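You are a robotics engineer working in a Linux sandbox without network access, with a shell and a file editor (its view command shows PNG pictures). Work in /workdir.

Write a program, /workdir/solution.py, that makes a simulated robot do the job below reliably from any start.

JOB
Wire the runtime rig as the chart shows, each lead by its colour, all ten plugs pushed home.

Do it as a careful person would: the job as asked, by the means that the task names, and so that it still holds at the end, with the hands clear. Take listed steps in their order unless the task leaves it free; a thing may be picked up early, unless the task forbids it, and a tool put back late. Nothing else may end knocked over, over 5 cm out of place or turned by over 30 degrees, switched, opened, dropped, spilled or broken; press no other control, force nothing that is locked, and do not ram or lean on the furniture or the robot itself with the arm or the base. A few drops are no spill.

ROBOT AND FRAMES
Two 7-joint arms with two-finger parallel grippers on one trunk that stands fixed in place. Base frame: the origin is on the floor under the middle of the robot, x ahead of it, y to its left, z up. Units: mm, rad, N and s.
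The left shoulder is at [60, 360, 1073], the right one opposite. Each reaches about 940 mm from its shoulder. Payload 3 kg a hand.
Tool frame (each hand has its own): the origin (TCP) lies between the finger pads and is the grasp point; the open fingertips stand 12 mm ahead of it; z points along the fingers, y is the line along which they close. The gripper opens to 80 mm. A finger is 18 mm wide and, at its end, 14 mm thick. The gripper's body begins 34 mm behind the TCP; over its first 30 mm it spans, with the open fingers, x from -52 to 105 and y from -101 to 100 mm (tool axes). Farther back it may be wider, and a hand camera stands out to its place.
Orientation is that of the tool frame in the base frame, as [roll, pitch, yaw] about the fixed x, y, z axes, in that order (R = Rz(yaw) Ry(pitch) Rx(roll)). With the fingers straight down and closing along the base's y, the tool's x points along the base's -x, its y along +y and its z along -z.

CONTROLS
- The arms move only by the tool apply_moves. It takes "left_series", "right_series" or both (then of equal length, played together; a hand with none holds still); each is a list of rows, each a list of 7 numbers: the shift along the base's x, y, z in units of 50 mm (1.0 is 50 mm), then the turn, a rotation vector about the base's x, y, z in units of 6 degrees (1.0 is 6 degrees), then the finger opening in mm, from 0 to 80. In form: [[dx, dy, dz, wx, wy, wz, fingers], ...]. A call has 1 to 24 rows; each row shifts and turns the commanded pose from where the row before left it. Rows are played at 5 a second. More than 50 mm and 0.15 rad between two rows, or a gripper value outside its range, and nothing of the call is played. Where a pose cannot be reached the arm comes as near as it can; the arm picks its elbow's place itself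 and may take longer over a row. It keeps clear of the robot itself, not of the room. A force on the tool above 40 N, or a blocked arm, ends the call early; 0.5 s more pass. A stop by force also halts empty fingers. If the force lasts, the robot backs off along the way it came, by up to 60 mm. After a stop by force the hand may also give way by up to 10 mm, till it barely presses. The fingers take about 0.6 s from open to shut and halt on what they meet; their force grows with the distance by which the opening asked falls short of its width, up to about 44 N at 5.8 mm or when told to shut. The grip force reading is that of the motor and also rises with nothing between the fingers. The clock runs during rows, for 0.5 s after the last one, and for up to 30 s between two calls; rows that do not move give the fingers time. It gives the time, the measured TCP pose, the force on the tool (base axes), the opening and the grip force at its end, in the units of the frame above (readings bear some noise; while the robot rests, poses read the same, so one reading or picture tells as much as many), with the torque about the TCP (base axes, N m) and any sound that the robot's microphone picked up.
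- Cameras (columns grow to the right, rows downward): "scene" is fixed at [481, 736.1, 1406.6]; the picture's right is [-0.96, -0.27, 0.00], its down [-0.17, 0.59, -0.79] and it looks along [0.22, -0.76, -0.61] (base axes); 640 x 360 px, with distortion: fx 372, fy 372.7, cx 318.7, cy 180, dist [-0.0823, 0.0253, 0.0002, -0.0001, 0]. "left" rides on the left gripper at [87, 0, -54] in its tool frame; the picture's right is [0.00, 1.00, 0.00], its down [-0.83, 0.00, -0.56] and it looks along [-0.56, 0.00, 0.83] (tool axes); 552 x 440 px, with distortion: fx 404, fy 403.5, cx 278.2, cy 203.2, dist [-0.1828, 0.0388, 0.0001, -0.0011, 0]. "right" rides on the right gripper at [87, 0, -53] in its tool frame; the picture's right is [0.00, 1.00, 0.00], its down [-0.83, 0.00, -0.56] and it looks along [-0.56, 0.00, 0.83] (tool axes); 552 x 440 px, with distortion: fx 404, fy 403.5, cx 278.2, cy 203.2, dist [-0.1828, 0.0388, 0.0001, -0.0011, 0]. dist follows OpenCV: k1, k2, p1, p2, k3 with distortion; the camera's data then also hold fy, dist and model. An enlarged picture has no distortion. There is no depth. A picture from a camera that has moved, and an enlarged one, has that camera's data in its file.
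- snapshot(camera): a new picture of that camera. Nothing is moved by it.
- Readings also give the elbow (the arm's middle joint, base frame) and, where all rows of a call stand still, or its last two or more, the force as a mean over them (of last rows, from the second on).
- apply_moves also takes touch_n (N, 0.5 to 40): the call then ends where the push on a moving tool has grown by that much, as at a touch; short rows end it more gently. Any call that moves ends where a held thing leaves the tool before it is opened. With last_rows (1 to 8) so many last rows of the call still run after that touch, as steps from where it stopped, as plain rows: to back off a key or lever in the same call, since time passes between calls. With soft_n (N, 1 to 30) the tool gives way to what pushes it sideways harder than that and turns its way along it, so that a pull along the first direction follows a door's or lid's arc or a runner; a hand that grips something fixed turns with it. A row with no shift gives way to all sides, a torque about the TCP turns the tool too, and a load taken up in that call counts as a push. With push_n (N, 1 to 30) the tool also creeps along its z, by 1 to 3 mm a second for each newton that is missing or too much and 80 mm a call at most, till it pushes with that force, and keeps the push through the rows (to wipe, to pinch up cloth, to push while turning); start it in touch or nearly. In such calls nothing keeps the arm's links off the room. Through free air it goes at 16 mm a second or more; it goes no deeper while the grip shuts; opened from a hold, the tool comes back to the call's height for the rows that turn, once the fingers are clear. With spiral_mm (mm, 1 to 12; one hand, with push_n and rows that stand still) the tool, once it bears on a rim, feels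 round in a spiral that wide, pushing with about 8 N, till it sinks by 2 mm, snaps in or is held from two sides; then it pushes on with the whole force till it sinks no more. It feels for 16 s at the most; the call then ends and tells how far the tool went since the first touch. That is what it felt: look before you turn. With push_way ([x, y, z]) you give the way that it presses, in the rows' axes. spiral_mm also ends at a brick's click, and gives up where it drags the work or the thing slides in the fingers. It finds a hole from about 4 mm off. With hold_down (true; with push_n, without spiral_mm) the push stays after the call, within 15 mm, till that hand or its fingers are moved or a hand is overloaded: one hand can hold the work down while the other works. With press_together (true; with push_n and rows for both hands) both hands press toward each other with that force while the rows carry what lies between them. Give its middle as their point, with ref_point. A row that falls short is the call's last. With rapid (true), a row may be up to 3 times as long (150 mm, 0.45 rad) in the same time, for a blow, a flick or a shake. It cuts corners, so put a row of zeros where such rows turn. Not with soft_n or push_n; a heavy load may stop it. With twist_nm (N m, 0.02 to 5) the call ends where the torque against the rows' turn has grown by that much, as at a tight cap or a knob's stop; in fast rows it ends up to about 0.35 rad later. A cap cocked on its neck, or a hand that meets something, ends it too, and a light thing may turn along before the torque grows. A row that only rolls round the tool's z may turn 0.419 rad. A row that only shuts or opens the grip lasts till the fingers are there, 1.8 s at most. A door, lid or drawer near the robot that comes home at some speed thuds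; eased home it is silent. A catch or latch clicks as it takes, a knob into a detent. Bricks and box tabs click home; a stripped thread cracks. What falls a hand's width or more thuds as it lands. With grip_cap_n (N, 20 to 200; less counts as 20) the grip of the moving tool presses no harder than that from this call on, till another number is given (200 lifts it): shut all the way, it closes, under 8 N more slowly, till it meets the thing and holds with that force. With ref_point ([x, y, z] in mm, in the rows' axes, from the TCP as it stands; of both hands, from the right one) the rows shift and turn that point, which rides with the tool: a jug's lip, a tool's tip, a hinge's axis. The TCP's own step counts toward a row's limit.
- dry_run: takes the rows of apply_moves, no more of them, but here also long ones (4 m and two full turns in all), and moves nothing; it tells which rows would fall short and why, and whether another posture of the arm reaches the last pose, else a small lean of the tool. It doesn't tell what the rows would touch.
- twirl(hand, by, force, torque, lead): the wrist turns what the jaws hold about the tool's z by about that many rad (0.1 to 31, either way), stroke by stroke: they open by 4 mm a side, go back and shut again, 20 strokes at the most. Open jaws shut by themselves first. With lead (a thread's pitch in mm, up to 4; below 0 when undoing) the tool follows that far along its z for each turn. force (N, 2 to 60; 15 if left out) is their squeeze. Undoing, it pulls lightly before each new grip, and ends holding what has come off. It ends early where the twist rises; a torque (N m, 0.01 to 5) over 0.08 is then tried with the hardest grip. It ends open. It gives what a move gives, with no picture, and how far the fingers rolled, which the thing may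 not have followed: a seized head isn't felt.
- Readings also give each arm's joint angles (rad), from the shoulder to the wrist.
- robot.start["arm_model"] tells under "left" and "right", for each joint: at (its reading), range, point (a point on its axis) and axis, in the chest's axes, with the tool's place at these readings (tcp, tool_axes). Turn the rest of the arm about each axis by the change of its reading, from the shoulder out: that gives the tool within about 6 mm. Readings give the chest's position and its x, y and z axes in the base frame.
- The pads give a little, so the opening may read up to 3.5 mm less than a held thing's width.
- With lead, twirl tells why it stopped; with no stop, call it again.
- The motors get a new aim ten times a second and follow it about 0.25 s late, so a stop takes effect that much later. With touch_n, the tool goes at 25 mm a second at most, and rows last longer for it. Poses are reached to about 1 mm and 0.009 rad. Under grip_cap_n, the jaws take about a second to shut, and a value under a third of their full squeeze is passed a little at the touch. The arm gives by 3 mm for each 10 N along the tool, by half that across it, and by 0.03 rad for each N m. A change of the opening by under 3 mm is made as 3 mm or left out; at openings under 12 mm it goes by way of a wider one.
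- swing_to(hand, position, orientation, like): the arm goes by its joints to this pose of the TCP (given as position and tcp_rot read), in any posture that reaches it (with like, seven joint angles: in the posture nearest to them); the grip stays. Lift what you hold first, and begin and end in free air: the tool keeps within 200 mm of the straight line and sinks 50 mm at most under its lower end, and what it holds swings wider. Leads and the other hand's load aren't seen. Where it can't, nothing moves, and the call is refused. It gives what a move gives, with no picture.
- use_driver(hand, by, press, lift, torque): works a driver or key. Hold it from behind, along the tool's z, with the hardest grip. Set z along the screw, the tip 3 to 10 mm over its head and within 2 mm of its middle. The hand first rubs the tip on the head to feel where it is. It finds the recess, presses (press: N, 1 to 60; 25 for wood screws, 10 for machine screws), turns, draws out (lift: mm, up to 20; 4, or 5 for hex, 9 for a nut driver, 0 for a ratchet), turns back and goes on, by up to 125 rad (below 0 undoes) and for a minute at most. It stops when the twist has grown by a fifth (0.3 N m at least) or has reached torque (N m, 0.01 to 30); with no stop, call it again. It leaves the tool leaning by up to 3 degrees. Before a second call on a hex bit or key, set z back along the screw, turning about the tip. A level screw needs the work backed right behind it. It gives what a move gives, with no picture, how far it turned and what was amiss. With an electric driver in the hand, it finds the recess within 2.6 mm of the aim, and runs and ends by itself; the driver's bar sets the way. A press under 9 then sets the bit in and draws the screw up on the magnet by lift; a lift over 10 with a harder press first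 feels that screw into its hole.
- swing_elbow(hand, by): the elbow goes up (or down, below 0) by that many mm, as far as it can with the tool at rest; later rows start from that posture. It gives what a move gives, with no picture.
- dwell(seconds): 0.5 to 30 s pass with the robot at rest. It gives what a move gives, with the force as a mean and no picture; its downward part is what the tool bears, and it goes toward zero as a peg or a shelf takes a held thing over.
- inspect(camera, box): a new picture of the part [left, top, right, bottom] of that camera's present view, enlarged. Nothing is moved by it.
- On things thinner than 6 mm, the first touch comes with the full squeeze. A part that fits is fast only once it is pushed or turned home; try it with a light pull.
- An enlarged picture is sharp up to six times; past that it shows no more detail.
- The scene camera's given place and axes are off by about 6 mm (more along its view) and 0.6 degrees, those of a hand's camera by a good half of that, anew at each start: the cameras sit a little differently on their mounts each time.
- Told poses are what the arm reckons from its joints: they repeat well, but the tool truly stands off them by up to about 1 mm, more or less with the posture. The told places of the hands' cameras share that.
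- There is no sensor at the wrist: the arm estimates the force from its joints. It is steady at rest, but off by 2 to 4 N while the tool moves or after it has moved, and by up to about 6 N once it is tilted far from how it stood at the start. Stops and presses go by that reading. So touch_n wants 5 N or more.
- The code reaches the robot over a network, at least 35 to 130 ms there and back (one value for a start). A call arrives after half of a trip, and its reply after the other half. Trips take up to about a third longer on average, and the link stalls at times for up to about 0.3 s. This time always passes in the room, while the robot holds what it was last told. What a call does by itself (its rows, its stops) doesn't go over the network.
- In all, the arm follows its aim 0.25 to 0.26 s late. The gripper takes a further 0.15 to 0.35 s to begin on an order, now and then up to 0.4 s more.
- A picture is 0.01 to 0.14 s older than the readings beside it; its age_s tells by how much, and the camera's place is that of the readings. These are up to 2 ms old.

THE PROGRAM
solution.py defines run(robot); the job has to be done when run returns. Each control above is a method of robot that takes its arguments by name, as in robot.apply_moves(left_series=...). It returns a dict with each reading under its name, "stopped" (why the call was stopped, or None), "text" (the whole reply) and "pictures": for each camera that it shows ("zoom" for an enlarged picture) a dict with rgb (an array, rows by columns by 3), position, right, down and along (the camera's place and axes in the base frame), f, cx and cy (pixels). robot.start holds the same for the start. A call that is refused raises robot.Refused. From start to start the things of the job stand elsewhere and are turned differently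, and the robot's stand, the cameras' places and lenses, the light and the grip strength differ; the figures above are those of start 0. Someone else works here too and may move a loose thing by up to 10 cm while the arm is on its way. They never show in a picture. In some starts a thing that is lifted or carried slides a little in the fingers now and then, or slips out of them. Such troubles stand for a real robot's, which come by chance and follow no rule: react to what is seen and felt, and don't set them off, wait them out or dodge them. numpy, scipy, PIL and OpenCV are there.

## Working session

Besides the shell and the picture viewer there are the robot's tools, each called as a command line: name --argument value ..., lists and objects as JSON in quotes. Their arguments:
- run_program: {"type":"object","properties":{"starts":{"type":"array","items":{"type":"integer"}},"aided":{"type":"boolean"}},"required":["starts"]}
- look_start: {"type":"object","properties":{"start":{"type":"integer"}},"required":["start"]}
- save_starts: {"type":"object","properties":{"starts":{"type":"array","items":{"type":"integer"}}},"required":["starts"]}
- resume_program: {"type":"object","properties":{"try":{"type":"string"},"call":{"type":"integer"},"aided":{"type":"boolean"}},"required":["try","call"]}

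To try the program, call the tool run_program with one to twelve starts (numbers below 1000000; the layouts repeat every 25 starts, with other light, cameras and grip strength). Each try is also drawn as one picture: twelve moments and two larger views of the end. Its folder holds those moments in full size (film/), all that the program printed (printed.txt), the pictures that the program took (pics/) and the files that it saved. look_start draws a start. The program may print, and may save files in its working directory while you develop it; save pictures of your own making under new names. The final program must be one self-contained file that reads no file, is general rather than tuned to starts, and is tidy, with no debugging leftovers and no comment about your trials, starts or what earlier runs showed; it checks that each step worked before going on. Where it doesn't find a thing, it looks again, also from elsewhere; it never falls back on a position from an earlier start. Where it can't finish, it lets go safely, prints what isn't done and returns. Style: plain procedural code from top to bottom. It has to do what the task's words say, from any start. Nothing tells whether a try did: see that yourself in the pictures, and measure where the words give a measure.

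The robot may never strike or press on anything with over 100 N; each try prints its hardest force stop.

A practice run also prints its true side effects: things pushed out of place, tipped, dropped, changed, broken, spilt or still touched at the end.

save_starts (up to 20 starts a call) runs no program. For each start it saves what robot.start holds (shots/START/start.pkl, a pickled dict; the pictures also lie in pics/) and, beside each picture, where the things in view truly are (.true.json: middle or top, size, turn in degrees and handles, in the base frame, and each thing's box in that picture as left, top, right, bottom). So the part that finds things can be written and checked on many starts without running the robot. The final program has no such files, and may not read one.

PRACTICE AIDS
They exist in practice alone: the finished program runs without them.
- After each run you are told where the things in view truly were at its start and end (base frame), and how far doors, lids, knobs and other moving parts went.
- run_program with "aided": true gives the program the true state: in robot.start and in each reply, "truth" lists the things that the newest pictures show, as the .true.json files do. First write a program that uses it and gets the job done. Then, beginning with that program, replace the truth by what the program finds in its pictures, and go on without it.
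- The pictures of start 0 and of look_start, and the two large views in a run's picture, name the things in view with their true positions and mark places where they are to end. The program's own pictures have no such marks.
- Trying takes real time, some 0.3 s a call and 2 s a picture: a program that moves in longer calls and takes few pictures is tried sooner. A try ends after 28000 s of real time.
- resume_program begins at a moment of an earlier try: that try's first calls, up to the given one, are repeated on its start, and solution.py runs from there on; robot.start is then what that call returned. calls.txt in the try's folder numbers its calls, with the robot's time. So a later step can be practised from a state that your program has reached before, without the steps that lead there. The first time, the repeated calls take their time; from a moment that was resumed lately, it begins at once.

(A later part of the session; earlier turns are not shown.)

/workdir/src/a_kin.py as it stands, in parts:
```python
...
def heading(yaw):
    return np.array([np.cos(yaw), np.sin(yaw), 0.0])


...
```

View /workdir/tmp/a.png

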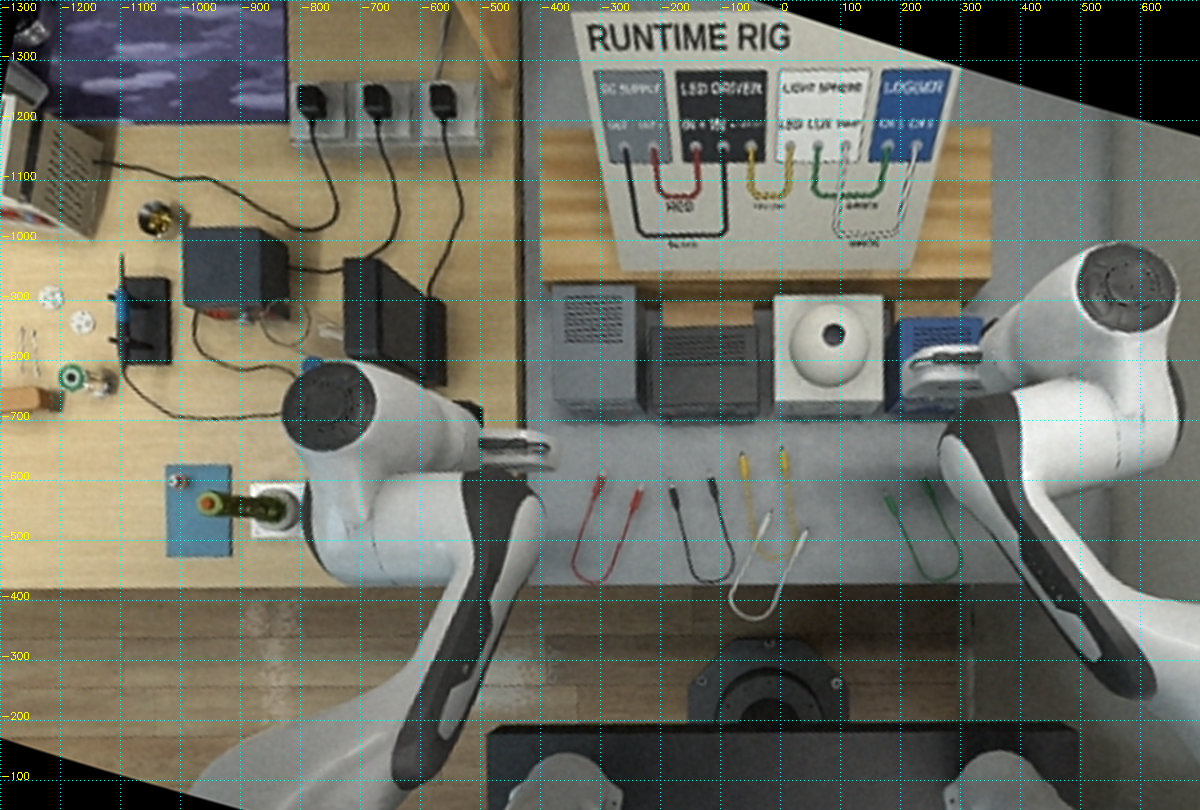

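```bash
cd /workdir
cat > src/0_head.py <<'E'
"""Wire the runtime rig as its chart shows: five leads, ten plugs, each pushed home."""
import cv2
import numpy as np
from scipy.optimize import least_squares, minimize
from scipy.spatial.transform import Rotation

# Lengths are in mm, angles in rad, forces in N.
UP = np.array([0.0, 0.0, 1.0])
TABLE_Z = 740.0
SOCKET_Z = TABLE_Z + 40.0

# The chart: each lead's two sockets, the left one first.
WIRING = {
    "red": (("supply", "OUT +"), ("driver", "IN +")),
    "black": (("supply", "OUT -"), ("driver", "IN -")),
    "yellow": (("driver", "LED OUT"), ("sphere", "LED")),
    "green": (("sphere", "LUX"), ("logger", "CH 1")),
    "white": (("sphere", "TEMP"), ("logger", "CH 2")),
}

# Instruments: size (width, depth, height), colours, the title's width, and for each socket
# its place to the right of the face's middle, its kind and its label's width.
BOXES = {
    "supply": dict(size=(125, 170, 110), paint=(100, 103, 110), ink=(190, 190, 185), title=86, display=True,
                   sockets={"OUT -": (-28.75, "black", 37), "OUT +": (28.75, "red", 40)}),
    "driver": dict(size=(165, 120, 95), paint=(38, 38, 40), ink=(190, 190, 185), title=95, display=False,
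                   sockets={"IN +": (-55, "red", 26), "IN -": (0, "black", 22), "LED OUT": (55, "barrel", 42)}),
    "sphere": dict(size=(165, 160, 95), paint=(180, 180, 175), ink=(15, 15, 15), title=113, display=False,
                   sockets={"LED": (-55, "barrel", 28), "LUX": (0, "jack", 28), "TEMP": (55, "jack", 39)}),
    "logger": dict(size=(125, 120, 110), paint=(30, 62, 125), ink=(190, 190, 185), title=66, display=True,
                   sockets={"CH 1": (-28.75, "jack", 31), "CH 2": (28.75, "jack", 31)}),
}
# Sockets as rings from the outside in: (radius, colour).
SOCKET_RINGS = {
    "red": ((10.0, (170, 38, 32)), (3.2, (130, 130, 130)), (2.4, (20, 20, 20))),
    "black": ((10.0, (28, 28, 28)), (3.2, (130, 130, 130)), (2.4, (20, 20, 20))),
    "barrel": ((10.0, (150, 150, 150)), (4.0, (130, 130, 130)), (3.2, (20, 20, 20))),
    "jack": ((10.0, (150, 150, 150)), (3.0, (130, 130, 130)), (2.2, (20, 20, 20))),
}

# Plugs: a round body with a tapered boot behind it; (body radius, pin radius, pin length).
BODY = 30.0
BOOT = 12.0
PLUGS = {"red": (6.0, 2.0, 14.0), "black": (6.0, 2.0, 14.0), "yellow": (6.0, 2.75, 8.0),
         "green": (5.5, 1.75, 12.0), "white": (5.5, 1.75, 12.0)}

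TILT = np.radians(44)
EASY_POSTURE = np.array([-0.4, 0.9, 0.8, 2.05, -1.9, 0.65, -1.35])
ARM_RADIUS = 85.0
WALL_BEYOND_LOGGER = 285.0


E
cat > src/b_cam.py <<'E'
# ---------------------------------------------------------------- cameras

def corrected(picture, fix):
    """The picture's camera, shifted and turned on its mount by fix (six numbers, in its own axes)."""
    axes = np.stack([picture["right"], picture["down"], picture["along"]], axis=1)
    return dict(picture, origin=picture["position"] + axes @ fix[:3],
                axes=axes @ Rotation.from_rotvec(fix[3:]).as_matrix())


def project(view, points):
    """Pixels of points in the base frame."""
    local = (np.asarray(points, float) - view["origin"]) @ view["axes"]
    depth = np.maximum(local[..., 2], 1.0)
    x, y = local[..., 0] / depth, local[..., 1] / depth
    if "dist" in view:
        k1, k2, p1, p2, k3 = view["dist"]
        r = np.minimum(x * x + y * y, 1.6)
        scale = 1 + r * (k1 + r * (k2 + r * k3))
        x, y = (x * scale + 2 * p1 * x * y + p2 * (r + 2 * x * x),
                y * scale + p1 * (r + 2 * y * y) + 2 * p2 * x * y)
    return np.stack([view["f"] * x + view["cx"], view.get("fy", view["f"]) * y + view["cy"]], axis=-1)


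def sample(view, points):
    """The picture's colours at a grid of points, and which of them it shows."""
    pixels = project(view, points).astype(np.float32)
    rows, columns = view["rgb"].shape[:2]
    seen = (pixels > 0).all(-1) & (pixels[..., 0] < columns - 1) & (pixels[..., 1] < rows - 1)
    colours = cv2.remap(view["rgb"], pixels[..., 0], pixels[..., 1], cv2.INTER_LINEAR,
                        borderMode=cv2.BORDER_REPLICATE)
    return colours.astype(np.float32), seen


def plane_grid(origin, across, down, columns, rows):
    return origin + np.asarray(columns)[None, :, None] * across + np.asarray(rows)[:, None, None] * down


def likeness(image, template):
    """Correlation of a colour template with the image at every offset."""
    rows = image.shape[0]
    flat = cv2.matchTemplate(image.reshape(rows, -1), template.reshape(template.shape[0], -1),
                             cv2.TM_CCOEFF_NORMED)
    return flat[:, ::3]


def peak(scores):
    """Row and column of the highest score, to a fraction of a cell, and that score."""
    i, j = np.unravel_index(np.argmax(scores), scores.shape)
    place = [float(i), float(j)]
    for axis, (line, k) in enumerate(((scores[:, j], i), (scores[i], j))):
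        if 0 < k < len(line) - 1:
            place[axis] += 0.5 * (line[k + 1] - line[k - 1]) / max(2 * line[k] - line[k - 1] - line[k + 1], 1e-9)
    return place[0], place[1], float(scores[i, j])


E
cat > src/c_box.py <<'E'
# ---------------------------------------------------------------- instruments and sockets
# An instrument's pose is (x, y, yaw): the middle of its face and the way into it.

def face_frame(pose):
    """The foot of the face's middle and the direction to the right along the face."""
    return np.array([pose[0], pose[1], TABLE_Z]), heading(pose[2] - np.pi / 2)


def socket_point(pose, name, label):
    foot, right = face_frame(pose)
    return foot + right * BOXES[name]["sockets"][label][0] + UP * (SOCKET_Z - TABLE_Z)


def face_template(name, columns, heights):
    """How the face looks from straight ahead, with lettering as plain bars."""
    box = BOXES[name]
    u, v = np.meshgrid(columns, heights)
    paint, ink = np.array(box["paint"], np.float32), np.array(box["ink"], np.float32)
    soft = abs(columns[1] - columns[0])
    image = np.tile(paint, u.shape + (1,))

    def draw(inside, colour):
        image[:] += np.clip(inside / soft + 0.5, 0, 1)[..., None] * (np.array(colour, np.float32) - image)

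    def bar(middle, width, low, high, colour):
        draw(np.minimum(width / 2 - abs(u - middle), np.minimum(v - low, high - v)), colour)

    lettering = 0.55 * paint + 0.45 * ink
    bar(0, box["title"], box["size"][2] - 17, box["size"][2] - 6, lettering)
    if box["display"]:
        bar(0, 87, 71.5, 88, (18, 30, 20))
    for place, kind, label_width in box["sockets"].values():
        bar(place, label_width, 55.5, 65.5, lettering)
        for radius, colour in SOCKET_RINGS[kind]:
            draw(radius - np.hypot(u - place, v - (SOCKET_Z - TABLE_Z)), colour)
    return image


def find_faces(view, names):
    """Search a picture for the instruments' faces; gives {name: (likeness, pose)}."""
    heights = np.arange(106, 20, -2.0)
    columns = np.arange(-420, 420, 2.0)
    spans = {n: np.arange(-BOXES[n]["size"][0] / 2 + 3, BOXES[n]["size"][0] / 2 - 2, 2.0) for n in names}
    rows = {n: heights < BOXES[n]["size"][2] - 3 for n in names}
    templates = {n: cv2.GaussianBlur(face_template(n, spans[n], heights[rows[n]]), (0, 0), 1.0) for n in names}
    best = {n: (0.0, None) for n in names}
    for yaw in np.radians(np.arange(-24, 25, 6)):
        for x in np.arange(540, 950, 5.0):
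            foot, right = face_frame((x, view["origin"][1], yaw))
            strip, seen = sample(view, plane_grid(foot, right, UP, columns, heights))
            strip = cv2.GaussianBlur(strip, (0, 0), 1.0)
            for n in names:
                width = len(spans[n])
                scores = likeness(strip[rows[n]], templates[n])[0]
                scores *= seen[-1, :1 - width] & seen[-1, width - 1:]
                k = int(np.argmax(scores))
                if scores[k] > best[n][0]:
                    middle = foot + right * (columns[k] - spans[n][0])
                    best[n] = (float(scores[k]), np.array([middle[0], middle[1], yaw]))

    def unlikeness(trial, n):
        foot, right = face_frame(trial * [1, 1, 0.02])
        patch = cv2.GaussianBlur(sample(view, plane_grid(foot, right, UP, spans[n], heights[rows[n]]))[0], (0, 0), 1.0)
        return -likeness(patch, templates[n])[0, 0]

    for n, (score, pose) in best.items():
        if score > 0:
            first = pose / [1, 1, 0.02]
            fit = minimize(unlikeness, first, args=(n,), method="Nelder-Mead",
                           options=dict(initial_simplex=first + 2 * np.eye(4, 3), xatol=0.1, fatol=1e-3))
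            best[n] = (-fit.fun, fit.x * [1, 1, 0.02])
    return best


def find_socket(view, pose, name, label, reach=9.0):
    """The pixel of a socket's middle, sought near where the pose puts it, or None."""
    step, half = 0.25, 12.0
    span = np.arange(-half, half + step / 2, step)
    search = np.arange(-half - reach, half + reach + step / 2, step)
    place, height = BOXES[name]["sockets"][label][0], SOCKET_Z - TABLE_Z
    middle, right = socket_point(pose, name, label), face_frame(pose)[1]
    patch, seen = sample(view, plane_grid(middle, right, -UP, search, search))
    template = cv2.GaussianBlur(face_template(name, place + span, height - span), (0, 0), 1.5)
    row, column, score = peak(likeness(patch, template))
    i, j = int(row), int(column)
    if score < 0.6 or max(abs(row * step - reach), abs(column * step - reach)) > reach - step \
            or not seen[i:i + len(span), j:j + len(span)].all():
        return None
    return project(view, middle + right * (column * step - reach) - UP * (row * step - reach))


E
cat > dev.py <<'E'
import glob,json,pickle,time,os
for _f in sorted(glob.glob('/workdir/src/*.py')): exec(compile(open(_f).read(),_f,'exec'))
def load(s): return pickle.load(open(f'/workdir/shots/{s}/start.pkl','rb'))
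def save(n,im): cv2.imwrite(n,np.ascontiguousarray(np.clip(im,0,255).astype(np.uint8)[:,:,::-1]))
def truth_start(s):
    T={}
    for c in ['scene','left','right']:
        for t in json.load(open(f'/workdir/shots/{s}/pics/000_{c}.true.json'))['things']: T[(t['name'],tuple(t['centre']))]=t
    return list(T.values())
BN={'bench supply':'supply','driver box':'driver','light sphere':'sphere','runtime logger':'logger'}
def true_face(t):
    y=np.radians(t['yaw']+90); return np.r_[(np.array(t['centre'])-heading(y)*t['size'][1]/2)[:2],y]
np.set_printoptions(precision=2,suppress=True,linewidth=200)
E
cat > t_face.py <<'E'
from dev import *
for s in range(25):
    d=load(s); t=time.time(); o=[]
    for h in ('left','right'):
        b=find_faces(corrected(d['pictures'][h],np.zeros(6)),list(BOXES))
        o.append(' '.join(f"{n[:2]} {v[0]:.2f}({v[1][0]:.0f},{v[1][1]:.0f},{np.degrees(v[1][2]):.0f})" for n,v in b.items()))
    tr=[(BN[t['name']],(true_face(t)*[1,1,57.3]).round()) for t in truth_start(s) if t['name'] in BN]
    print(s,o[0],'|',o[1],tr)
print(time.time()-t)
E
python3 t_face.py
```

```text
0 su 0.91(772,290,11) dr 0.92(780,121,1) sp 0.56(721,154,0) lo 0.27(770,294,11) | su 0.48(843,-59,8) dr 0.79(775,126,2) sp 0.88(788,-61,2) lo 0.96(768,-229,-7) [('supply', array([767., 288.,  11.]))]
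1 su 0.91(727,133,5) dr 0.92(735,-31,-1) sp 0.55(680,-1,-1) lo 0.53(727,135,4) | su 0.43(670,-232,-0) dr 0.44(758,-184,-4) sp 0.84(742,-213,1) lo 0.95(717,-386,2) [('logger', array([ 714., -387.,    2.]))]
2 su 0.92(774,273,9) dr 0.90(792,113,0) sp 0.54(706,277,5) lo 0.61(557,295,1) | su 0.44(792,-227,0) dr 0.46(972,-501,52) sp 0.54(765,-426,4) lo 0.93(792,-233,0) [('supply', array([773., 279.,   8.]))]
3 su 0.92(689,184,0) dr 0.90(690,14,0) sp 0.56(629,192,-1) lo 0.37(689,186,-0) | su 0.44(660,-142,-1) dr 0.53(943,-397,4) sp 0.56(600,-180,-2) lo 0.95(657,-336,0) [('supply', array([690., 183.,   0.]))]
4 su 0.90(792,182,-1) dr 0.90(765,22,0) sp 0.52(702,56,1) lo 0.47(793,182,-1) | su 0.42(795,-173,1) dr 0.88(767,25,0) sp 0.85(793,-165,0) lo 0.94(793,-330,-0) [('driver', array([764.,  20.,   1.]))]
5 su 0.92(730,285,7) dr 0.92(727,114,1) sp 0.57(655,153,0) lo 0.33(729,290,6) | su 0.44(740,-224,1) dr 0.43(751,-40,-3) sp 0.80(741,-69,0) lo 0.95(741,-231,0) [('logger', array([ 740., -232.,    0.]))]
6 su 0.92(788,232,-0) dr 0.91(788,70,0) sp 0.55(733,109,-0) lo 0.64(691,228,16) | su 0.47(736,-120,0) dr 0.42(808,-86,-4) sp 0.88(795,-112,0) lo 0.95(791,-283,0) [('logger', array([ 786., -287.,    0.]))]
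7 su 0.89(789,282,1) dr 0.92(791,117,1) sp 0.57(712,115,6) lo 0.19(698,-46,0) | su 0.48(696,-111,-2) dr 0.92(787,118,0) sp 0.59(709,42,5) lo 0.92(789,-234,0) []
8 su 0.91(688,279,0) dr 0.41(716,254,28) sp 0.54(630,188,-0) lo 0.58(770,273,7) | su 0.43(694,-51,0) dr 0.47(942,-87,-1) sp 0.57(656,-246,1) lo 0.88(694,-234,0) [('logger', array([ 690., -232.,    0.]))]
9 su 0.89(778,275,16) dr 0.92(773,112,2) sp 0.58(711,143,2) lo 0.40(776,281,16) | su 0.43(716,-101,-0) dr 0.40(816,-91,1) sp 0.75(797,-64,1) lo 0.95(797,-233,0) [('supply', array([778., 279.,  16.]))]
10 su 0.91(688,285,-0) dr 0.90(660,118,1) sp 0.60(605,150,1) lo 0.42(688,287,-1) | su 0.44(694,-73,-0) dr 0.48(943,-105,1) sp 0.57(644,-247,1) lo 0.95(691,-233,-0) [('driver', array([663., 117.,   1.]))]
11 su 0.91(780,285,-1) dr 0.90(799,119,-0) sp 0.68(798,-72,0) lo 0.35(780,289,-1) | su 0.47(739,-105,-1) dr 0.43(814,-83,24) sp 0.61(701,-233,1) lo 0.91(753,-236,1) [('logger', array([ 756., -234.,    1.]))]
12 su 0.90(728,195,-1) dr 0.91(735,22,0) sp 0.58(685,199,-0) lo 0.32(698,-87,-0) | su 0.45(691,-208,-1) dr 0.43(754,-135,-12) sp 0.86(739,-174,-1) lo 0.95(737,-336,-0) [('logger', array([ 740., -332.,    0.]))]
13 su 0.92(737,235,1) dr 0.93(739,70,1) sp 0.54(662,244,-3) lo 0.60(617,261,7) | su 0.44(741,-90,1) dr 0.42(752,-81,-3) sp 0.86(739,-108,1) lo 0.95(739,-273,0) [('logger', array([ 740., -282.,    0.]))]
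14 su 0.92(764,287,3) dr 0.87(775,115,1) sp 0.53(713,298,2) lo 0.63(844,286,-6) | su 0.43(790,-51,1) dr 0.87(771,113,1) sp 0.85(789,-70,0) lo 0.96(788,-234,0) [('supply', array([761., 288.,   3.]))]
15 su 0.93(802,138,-0) dr 0.93(802,-29,-0) sp 0.46(699,-129,18) lo 0.40(802,139,1) | su 0.44(783,-375,-1) dr 0.45(883,-508,11) sp 0.79(784,-220,-0) lo 0.85(782,-382,1) [('logger', array([ 790., -382.,    0.]))]
16 su 0.91(773,285,17) dr 0.92(787,121,1) sp 0.55(726,158,-0) lo 0.61(852,307,22) | su 0.45(789,-49,1) dr 0.43(802,-29,-7) sp 0.56(703,-234,-5) lo 0.96(766,-227,-5) [('logger', array([ 768., -230.,   -5.]))]
17 su 0.92(724,137,1) dr 0.89(721,-31,1) sp 0.58(935,165,0) lo 0.45(724,140,1) | su 0.46(664,-235,-1) dr 0.43(762,-220,-2) sp 0.87(745,-208,1) lo 0.94(745,-376,-0) [('supply', array([727., 135.,   1.]))]
18 su 0.91(782,130,4) dr 0.93(789,-31,0) sp 0.51(719,-39,13) lo 0.56(665,172,14) | su 0.43(844,-224,6) dr 0.42(804,-195,-5) sp 0.80(785,-222,1) lo 0.95(786,-387,-0) []
19 su 0.91(689,234,0) dr 0.91(689,68,-0) sp 0.58(907,257,-2) lo 0.62(570,273,23) | su 0.44(689,-97,0) dr 0.48(926,-340,8) sp 0.59(599,-272,-1) lo 0.95(652,-279,-1) [('logger', array([ 655., -280.,   -1.]))]
20 su 0.93(714,185,1) dr 0.93(738,14,-0) sp 0.59(651,195,1) lo 0.63(800,186,1) | su 0.44(744,-151,-1) dr 0.42(756,-140,-5) sp 0.84(743,-171,0) lo 0.96(741,-335,-1) [('logger', array([ 740., -332.,    0.]))]
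21 su 0.93(737,279,-0) dr 0.93(737,117,0) sp 0.56(672,147,-0) lo 0.43(737,281,-0) | su 0.48(693,-108,0) dr 0.41(748,-43,-3) sp 0.61(661,-240,1) lo 0.92(709,-234,1) [('logger', array([ 708., -233.,    0.]))]
22 su 0.93(789,184,3) dr 0.91(792,14,0) sp 0.55(735,64,-1) lo 0.54(874,189,4) | su 0.45(786,-333,4) dr 0.44(804,-131,-6) sp 0.52(731,-198,0) lo 0.73(891,-337,4) [('logger', array([ 785., -339.,    4.]))]
23 su 0.91(774,278,-1) dr 0.92(790,109,0) sp 0.53(784,549,4) lo 0.68(684,77,2) | su 0.43(735,-106,-0) dr 0.42(803,-43,-4) sp 0.82(791,-69,0) lo 0.96(764,-235,-5) [('logger', array([ 763., -234.,   -6.]))]
24 su 0.91(741,236,-0) dr 0.92(740,70,-0) sp 0.55(672,106,0) lo 0.47(740,238,-0) | su 0.43(696,-156,-0) dr 0.43(765,-127,22) sp 0.86(741,-114,1) lo 0.95(723,-283,-0) [('logger', array([ 722., -283.,   -1.]))]
12.515119791030884
```

```bash
cd /workdir; ls; for f in src/*.py; do echo "=== $f"; cat $f; done
```

```text
cam.py
dev.py
kin.py
lib0.py
mm.py
mont.py
pics
runs
shots
solution.py
src
st.py
start0
t_face.py
t_kin.py
t_kin2.py
tmp
=== src/0_head.py
"""Wire the runtime rig as its chart shows: five leads, ten plugs, each pushed home."""
import cv2
import numpy as np
from scipy.optimize import least_squares, minimize
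from scipy.spatial.transform import Rotation

# Lengths are in mm, angles in rad, forces in N.
UP = np.array([0.0, 0.0, 1.0])
TABLE_Z = 740.0
SOCKET_Z = TABLE_Z + 40.0

# The chart: each lead's two sockets, the left one first.
WIRING = {
    "red": (("supply", "OUT +"), ("driver", "IN +")),
    "black": (("supply", "OUT -"), ("driver", "IN -")),
    "yellow": (("driver", "LED OUT"), ("sphere", "LED")),
    "green": (("sphere", "LUX"), ("logger", "CH 1")),
    "white": (("sphere", "TEMP"), ("logger", "CH 2")),
}

# Instruments: size (width, depth, height), colours, the title's width, and for each socket
# its place to the right of the face's middle, its kind and its label's width.
BOXES = {
    "supply": dict(size=(125, 170, 110), paint=(100, 103, 110), ink=(190, 190, 185), title=86, display=True,
                   sockets={"OUT -": (-28.75, "black", 37), "OUT +": (28.75, "red", 40)}),
    "driver": dict(size=(165, 120, 95), paint=(38, 38, 40), ink=(190, 190, 185), title=95, display=False,
                   sockets={"IN +": (-55, "red", 26), "IN -": (0, "black", 22), "LED OUT": (55, "barrel", 42)}),
    "sphere": dict(size=(165, 160, 95), paint=(180, 180, 175), ink=(15, 15, 15), title=113, display=False,
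                   sockets={"LED": (-55, "barrel", 28), "LUX": (0, "jack", 28), "TEMP": (55, "jack", 39)}),
    "logger": dict(size=(125, 120, 110), paint=(30, 62, 125), ink=(190, 190, 185), title=66, display=True,
                   sockets={"CH 1": (-28.75, "jack", 31), "CH 2": (28.75, "jack", 31)}),
}
# Sockets as rings from the outside in: (radius, colour).
SOCKET_RINGS = {
    "red": ((10.0, (170, 38, 32)), (3.2, (130, 130, 130)), (2.4, (20, 20, 20))),
    "black": ((10.0, (28, 28, 28)), (3.2, (130, 130, 130)), (2.4, (20, 20, 20))),
    "barrel": ((10.0, (150, 150, 150)), (4.0, (130, 130, 130)), (3.2, (20, 20, 20))),
    "jack": ((10.0, (150, 150, 150)), (3.0, (130, 130, 130)), (2.2, (20, 20, 20))),
}

# Plugs: a round body with a tapered boot behind it; (body radius, pin radius, pin length).
BODY = 30.0
BOOT = 12.0
PLUGS = {"red": (6.0, 2.0, 14.0), "black": (6.0, 2.0, 14.0), "yellow": (6.0, 2.75, 8.0),
         "green": (5.5, 1.75, 12.0), "white": (5.5, 1.75, 12.0)}

TILT = np.radians(44)
EASY_POSTURE = np.array([-0.4, 0.9, 0.8, 2.05, -1.9, 0.65, -1.35])
ARM_RADIUS = 85.0
WALL_BEYOND_LOGGER = 285.0


=== src/a_kin.py
def turn(axis, angle):
    x, y, z = axis
    k = np.array([[0, -z, y], [z, 0, -x], [-y, x, 0]])
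    return np.eye(3) + np.sin(angle) * k + (1 - np.cos(angle)) * k @ k


def heading(yaw):
    return np.array([np.cos(yaw), np.sin(yaw), 0.0])


def wrap(angle):
    return (angle + np.pi) % (2 * np.pi) - np.pi


def grip_axes(yaw, tilt=TILT, roll=0.0):
    """Tool axes with the fingers leaning forward by tilt and the camera on the far side."""
    return turn(UP, yaw) @ turn([1, 0, 0], roll) @ turn([0, 1, 0], -tilt) @ np.diag([1.0, -1.0, -1.0])


def arm_chain(cell, hand, q):
    """Tool position and axes, and the joints' points and axes, at the joint angles q."""
    model = cell["arms"][hand]
    rot, shift = np.eye(3), cell["chest"].copy()
    points, axes = np.zeros((7, 3)), np.zeros((7, 3))
    for i in range(7):
        points[i] = rot @ model["point"][i] + shift
        axes[i] = rot @ model["axis"][i]
        rot = rot @ turn(model["axis"][i], q[i] - model["at"][i])
        shift = points[i] - rot @ model["point"][i]
    return rot @ model["tcp"] + shift, rot @ model["tool_axes"].T, points, axes


def posture(cell, hand, pos, rot, q):
    """Joint angles near q for a tool pose, kept off the joint limits, the wrist singularity and the wall.

    Also gives how strained the posture is; above 1 it is unfit.
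    """
    low, high = cell["arms"][hand]["range"].T
    q = np.array(q, float)
    for _ in range(40):
        at, axes_now, points, axes = arm_chain(cell, hand, q)
        miss = np.r_[(pos - at) / 300, Rotation.from_matrix(rot @ axes_now.T).as_rotvec()]
        rows = [100 * np.vstack([np.cross(axes, at - points).T / 300, axes.T]), 0.12 * np.eye(7)]
        wants = [100 * miss, 0.12 * (EASY_POSTURE - q)]
        squeeze = np.maximum(0, low + 0.4 - q) - np.maximum(0, q - high + 0.4)
        rows.append(np.diag(2.0 * (squeeze != 0)))
        wants.append(2.0 * squeeze)
        if q[5] < 0.55:
            rows.append(np.eye(7)[5:6] * 0.8)
            wants.append([0.8 * (0.55 - q[5])])
        nearest = np.inf
        for joint in (3, 5, 6):
            gap = points[joint, 1] - cell["wall"] - ARM_RADIUS
            nearest = min(nearest, gap)
            if gap < 25:
                row = np.zeros((1, 7))
                row[0, :joint] = np.cross(axes[:joint], points[joint] - points[:joint])[:, 1] / 15
                rows.append(row)
                wants.append([(25 - gap) / 15])
        rows, wants = np.vstack(rows), np.concatenate(wants)
        step = np.linalg.solve(rows.T @ rows + 0.05 * np.eye(7), rows.T @ wants)
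        q += step * min(1.0, 0.25 / max(np.abs(step).max(), 1e-9))
        if np.abs(step).max() < 2e-3:
            break
    margin = np.minimum(q - low, high - q).min()
    strain = max((0.4 - margin) / 0.3, (0.55 - q[5]) / 0.45, (25 - nearest) / 25, 0.0)
    return q, strain + 9.0 * (np.abs(miss).max() > 0.01)
=== src/b_cam.py
# ---------------------------------------------------------------- cameras

def corrected(picture, fix):
    """The picture's camera, shifted and turned on its mount by fix (six numbers, in its own axes)."""
    axes = np.stack([picture["right"], picture["down"], picture["along"]], axis=1)
    return dict(picture, origin=picture["position"] + axes @ fix[:3],
                axes=axes @ Rotation.from_rotvec(fix[3:]).as_matrix())


def project(view, points):
    """Pixels of points in the base frame."""
    local = (np.asarray(points, float) - view["origin"]) @ view["axes"]
    depth = np.maximum(local[..., 2], 1.0)
    x, y = local[..., 0] / depth, local[..., 1] / depth
    if "dist" in view:
        k1, k2, p1, p2, k3 = view["dist"]
        r = np.minimum(x * x + y * y, 1.6)
        scale = 1 + r * (k1 + r * (k2 + r * k3))
        x, y = (x * scale + 2 * p1 * x * y + p2 * (r + 2 * x * x),
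                y * scale + p1 * (r + 2 * y * y) + 2 * p2 * x * y)
    return np.stack([view["f"] * x + view["cx"], view.get("fy", view["f"]) * y + view["cy"]], axis=-1)


def sample(view, points):
    """The picture's colours at a grid of points, and which of them it shows."""
    pixels = project(view, points).astype(np.float32)
    rows, columns = view["rgb"].shape[:2]
    seen = (pixels > 0).all(-1) & (pixels[..., 0] < columns - 1) & (pixels[..., 1] < rows - 1)
    colours = cv2.remap(view["rgb"], pixels[..., 0], pixels[..., 1], cv2.INTER_LINEAR,
                        borderMode=cv2.BORDER_REPLICATE)
    return colours.astype(np.float32), seen


def plane_grid(origin, across, down, columns, rows):
    return origin + np.asarray(columns)[None, :, None] * across + np.asarray(rows)[:, None, None] * down


def likeness(image, template):
    """Correlation of a colour template with the image at every offset."""
    rows = image.shape[0]
    flat = cv2.matchTemplate(image.reshape(rows, -1), template.reshape(template.shape[0], -1),
                             cv2.TM_CCOEFF_NORMED)
    return flat[:, ::3]


def peak(scores):
    """Row and column of the highest score, to a fraction of a cell, and that score."""
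    i, j = np.unravel_index(np.argmax(scores), scores.shape)
    place = [float(i), float(j)]
    for axis, (line, k) in enumerate(((scores[:, j], i), (scores[i], j))):
        if 0 < k < len(line) - 1:
            place[axis] += 0.5 * (line[k + 1] - line[k - 1]) / max(2 * line[k] - line[k - 1] - line[k + 1], 1e-9)
    return place[0], place[1], float(scores[i, j])


=== src/c_box.py
# ---------------------------------------------------------------- instruments and sockets
# An instrument's pose is (x, y, yaw): the middle of its face and the way into it.

def face_frame(pose):
    """The foot of the face's middle and the direction to the right along the face."""
    return np.array([pose[0], pose[1], TABLE_Z]), heading(pose[2] - np.pi / 2)


def socket_point(pose, name, label):
    foot, right = face_frame(pose)
    return foot + right * BOXES[name]["sockets"][label][0] + UP * (SOCKET_Z - TABLE_Z)


def face_template(name, columns, heights):
    """How the face looks from straight ahead, with lettering as plain bars."""
    box = BOXES[name]
    u, v = np.meshgrid(columns, heights)
    paint, ink = np.array(box["paint"], np.float32), np.array(box["ink"], np.float32)
    soft = abs(columns[1] - columns[0])
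    image = np.tile(paint, u.shape + (1,))

    def draw(inside, colour):
        image[:] += np.clip(inside / soft + 0.5, 0, 1)[..., None] * (np.array(colour, np.float32) - image)

    def bar(middle, width, low, high, colour):
        draw(np.minimum(width / 2 - abs(u - middle), np.minimum(v - low, high - v)), colour)

    lettering = 0.55 * paint + 0.45 * ink
    bar(0, box["title"], box["size"][2] - 17, box["size"][2] - 6, lettering)
    if box["display"]:
        bar(0, 87, 71.5, 88, (18, 30, 20))
    for place, kind, label_width in box["sockets"].values():
        bar(place, label_width, 55.5, 65.5, lettering)
        for radius, colour in SOCKET_RINGS[kind]:
            draw(radius - np.hypot(u - place, v - (SOCKET_Z - TABLE_Z)), colour)
    return image


def find_faces(view, names):
    """Search a picture for the instruments' faces; gives {name: (likeness, pose)}."""
    heights = np.arange(106, 20, -2.0)
    columns = np.arange(-420, 420, 2.0)
    spans = {n: np.arange(-BOXES[n]["size"][0] / 2 + 3, BOXES[n]["size"][0] / 2 - 2, 2.0) for n in names}
    rows = {n: heights < BOXES[n]["size"][2] - 3 for n in names}
    templates = {n: cv2.GaussianBlur(face_template(n, spans[n], heights[rows[n]]), (0, 0), 1.0) for n in names}
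    best = {n: (0.0, None) for n in names}
    for yaw in np.radians(np.arange(-24, 25, 6)):
        for x in np.arange(540, 950, 5.0):
            foot, right = face_frame((x, view["origin"][1], yaw))
            strip, seen = sample(view, plane_grid(foot, right, UP, columns, heights))
            strip = cv2.GaussianBlur(strip, (0, 0), 1.0)
            for n in names:
                width = len(spans[n])
                scores = likeness(strip[rows[n]], templates[n])[0]
                scores *= seen[-1, :1 - width] & seen[-1, width - 1:]
                k = int(np.argmax(scores))
                if scores[k] > best[n][0]:
                    middle = foot + right * (columns[k] - spans[n][0])
                    best[n] = (float(scores[k]), np.array([middle[0], middle[1], yaw]))

    def unlikeness(trial, n):
        foot, right = face_frame(trial * [1, 1, 0.02])
        patch = cv2.GaussianBlur(sample(view, plane_grid(foot, right, UP, spans[n], heights[rows[n]]))[0], (0, 0), 1.0)
        return -likeness(patch, templates[n])[0, 0]

    for n, (score, pose) in best.items():
        if score > 0:
            first = pose / [1, 1, 0.02]
            fit = minimize(unlikeness, first, args=(n,), method="Nelder-Mead",
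                           options=dict(initial_simplex=first + 2 * np.eye(4, 3), xatol=0.1, fatol=1e-3))
            best[n] = (-fit.fun, fit.x * [1, 1, 0.02])
    return best


def find_socket(view, pose, name, label, reach=9.0):
    """The pixel of a socket's middle, sought near where the pose puts it, or None."""
    step, half = 0.25, 12.0
    span = np.arange(-half, half + step / 2, step)
    search = np.arange(-half - reach, half + reach + step / 2, step)
    place, height = BOXES[name]["sockets"][label][0], SOCKET_Z - TABLE_Z
    middle, right = socket_point(pose, name, label), face_frame(pose)[1]
    patch, seen = sample(view, plane_grid(middle, right, -UP, search, search))
    template = cv2.GaussianBlur(face_template(name, place + span, height - span), (0, 0), 1.5)
    row, column, score = peak(likeness(patch, template))
    i, j = int(row), int(column)
    if score < 0.6 or max(abs(row * step - reach), abs(column * step - reach)) > reach - step \
            or not seen[i:i + len(span), j:j + len(span)].all():
        return None
    return project(view, middle + right * (column * step - reach) - UP * (row * step - reach))
```

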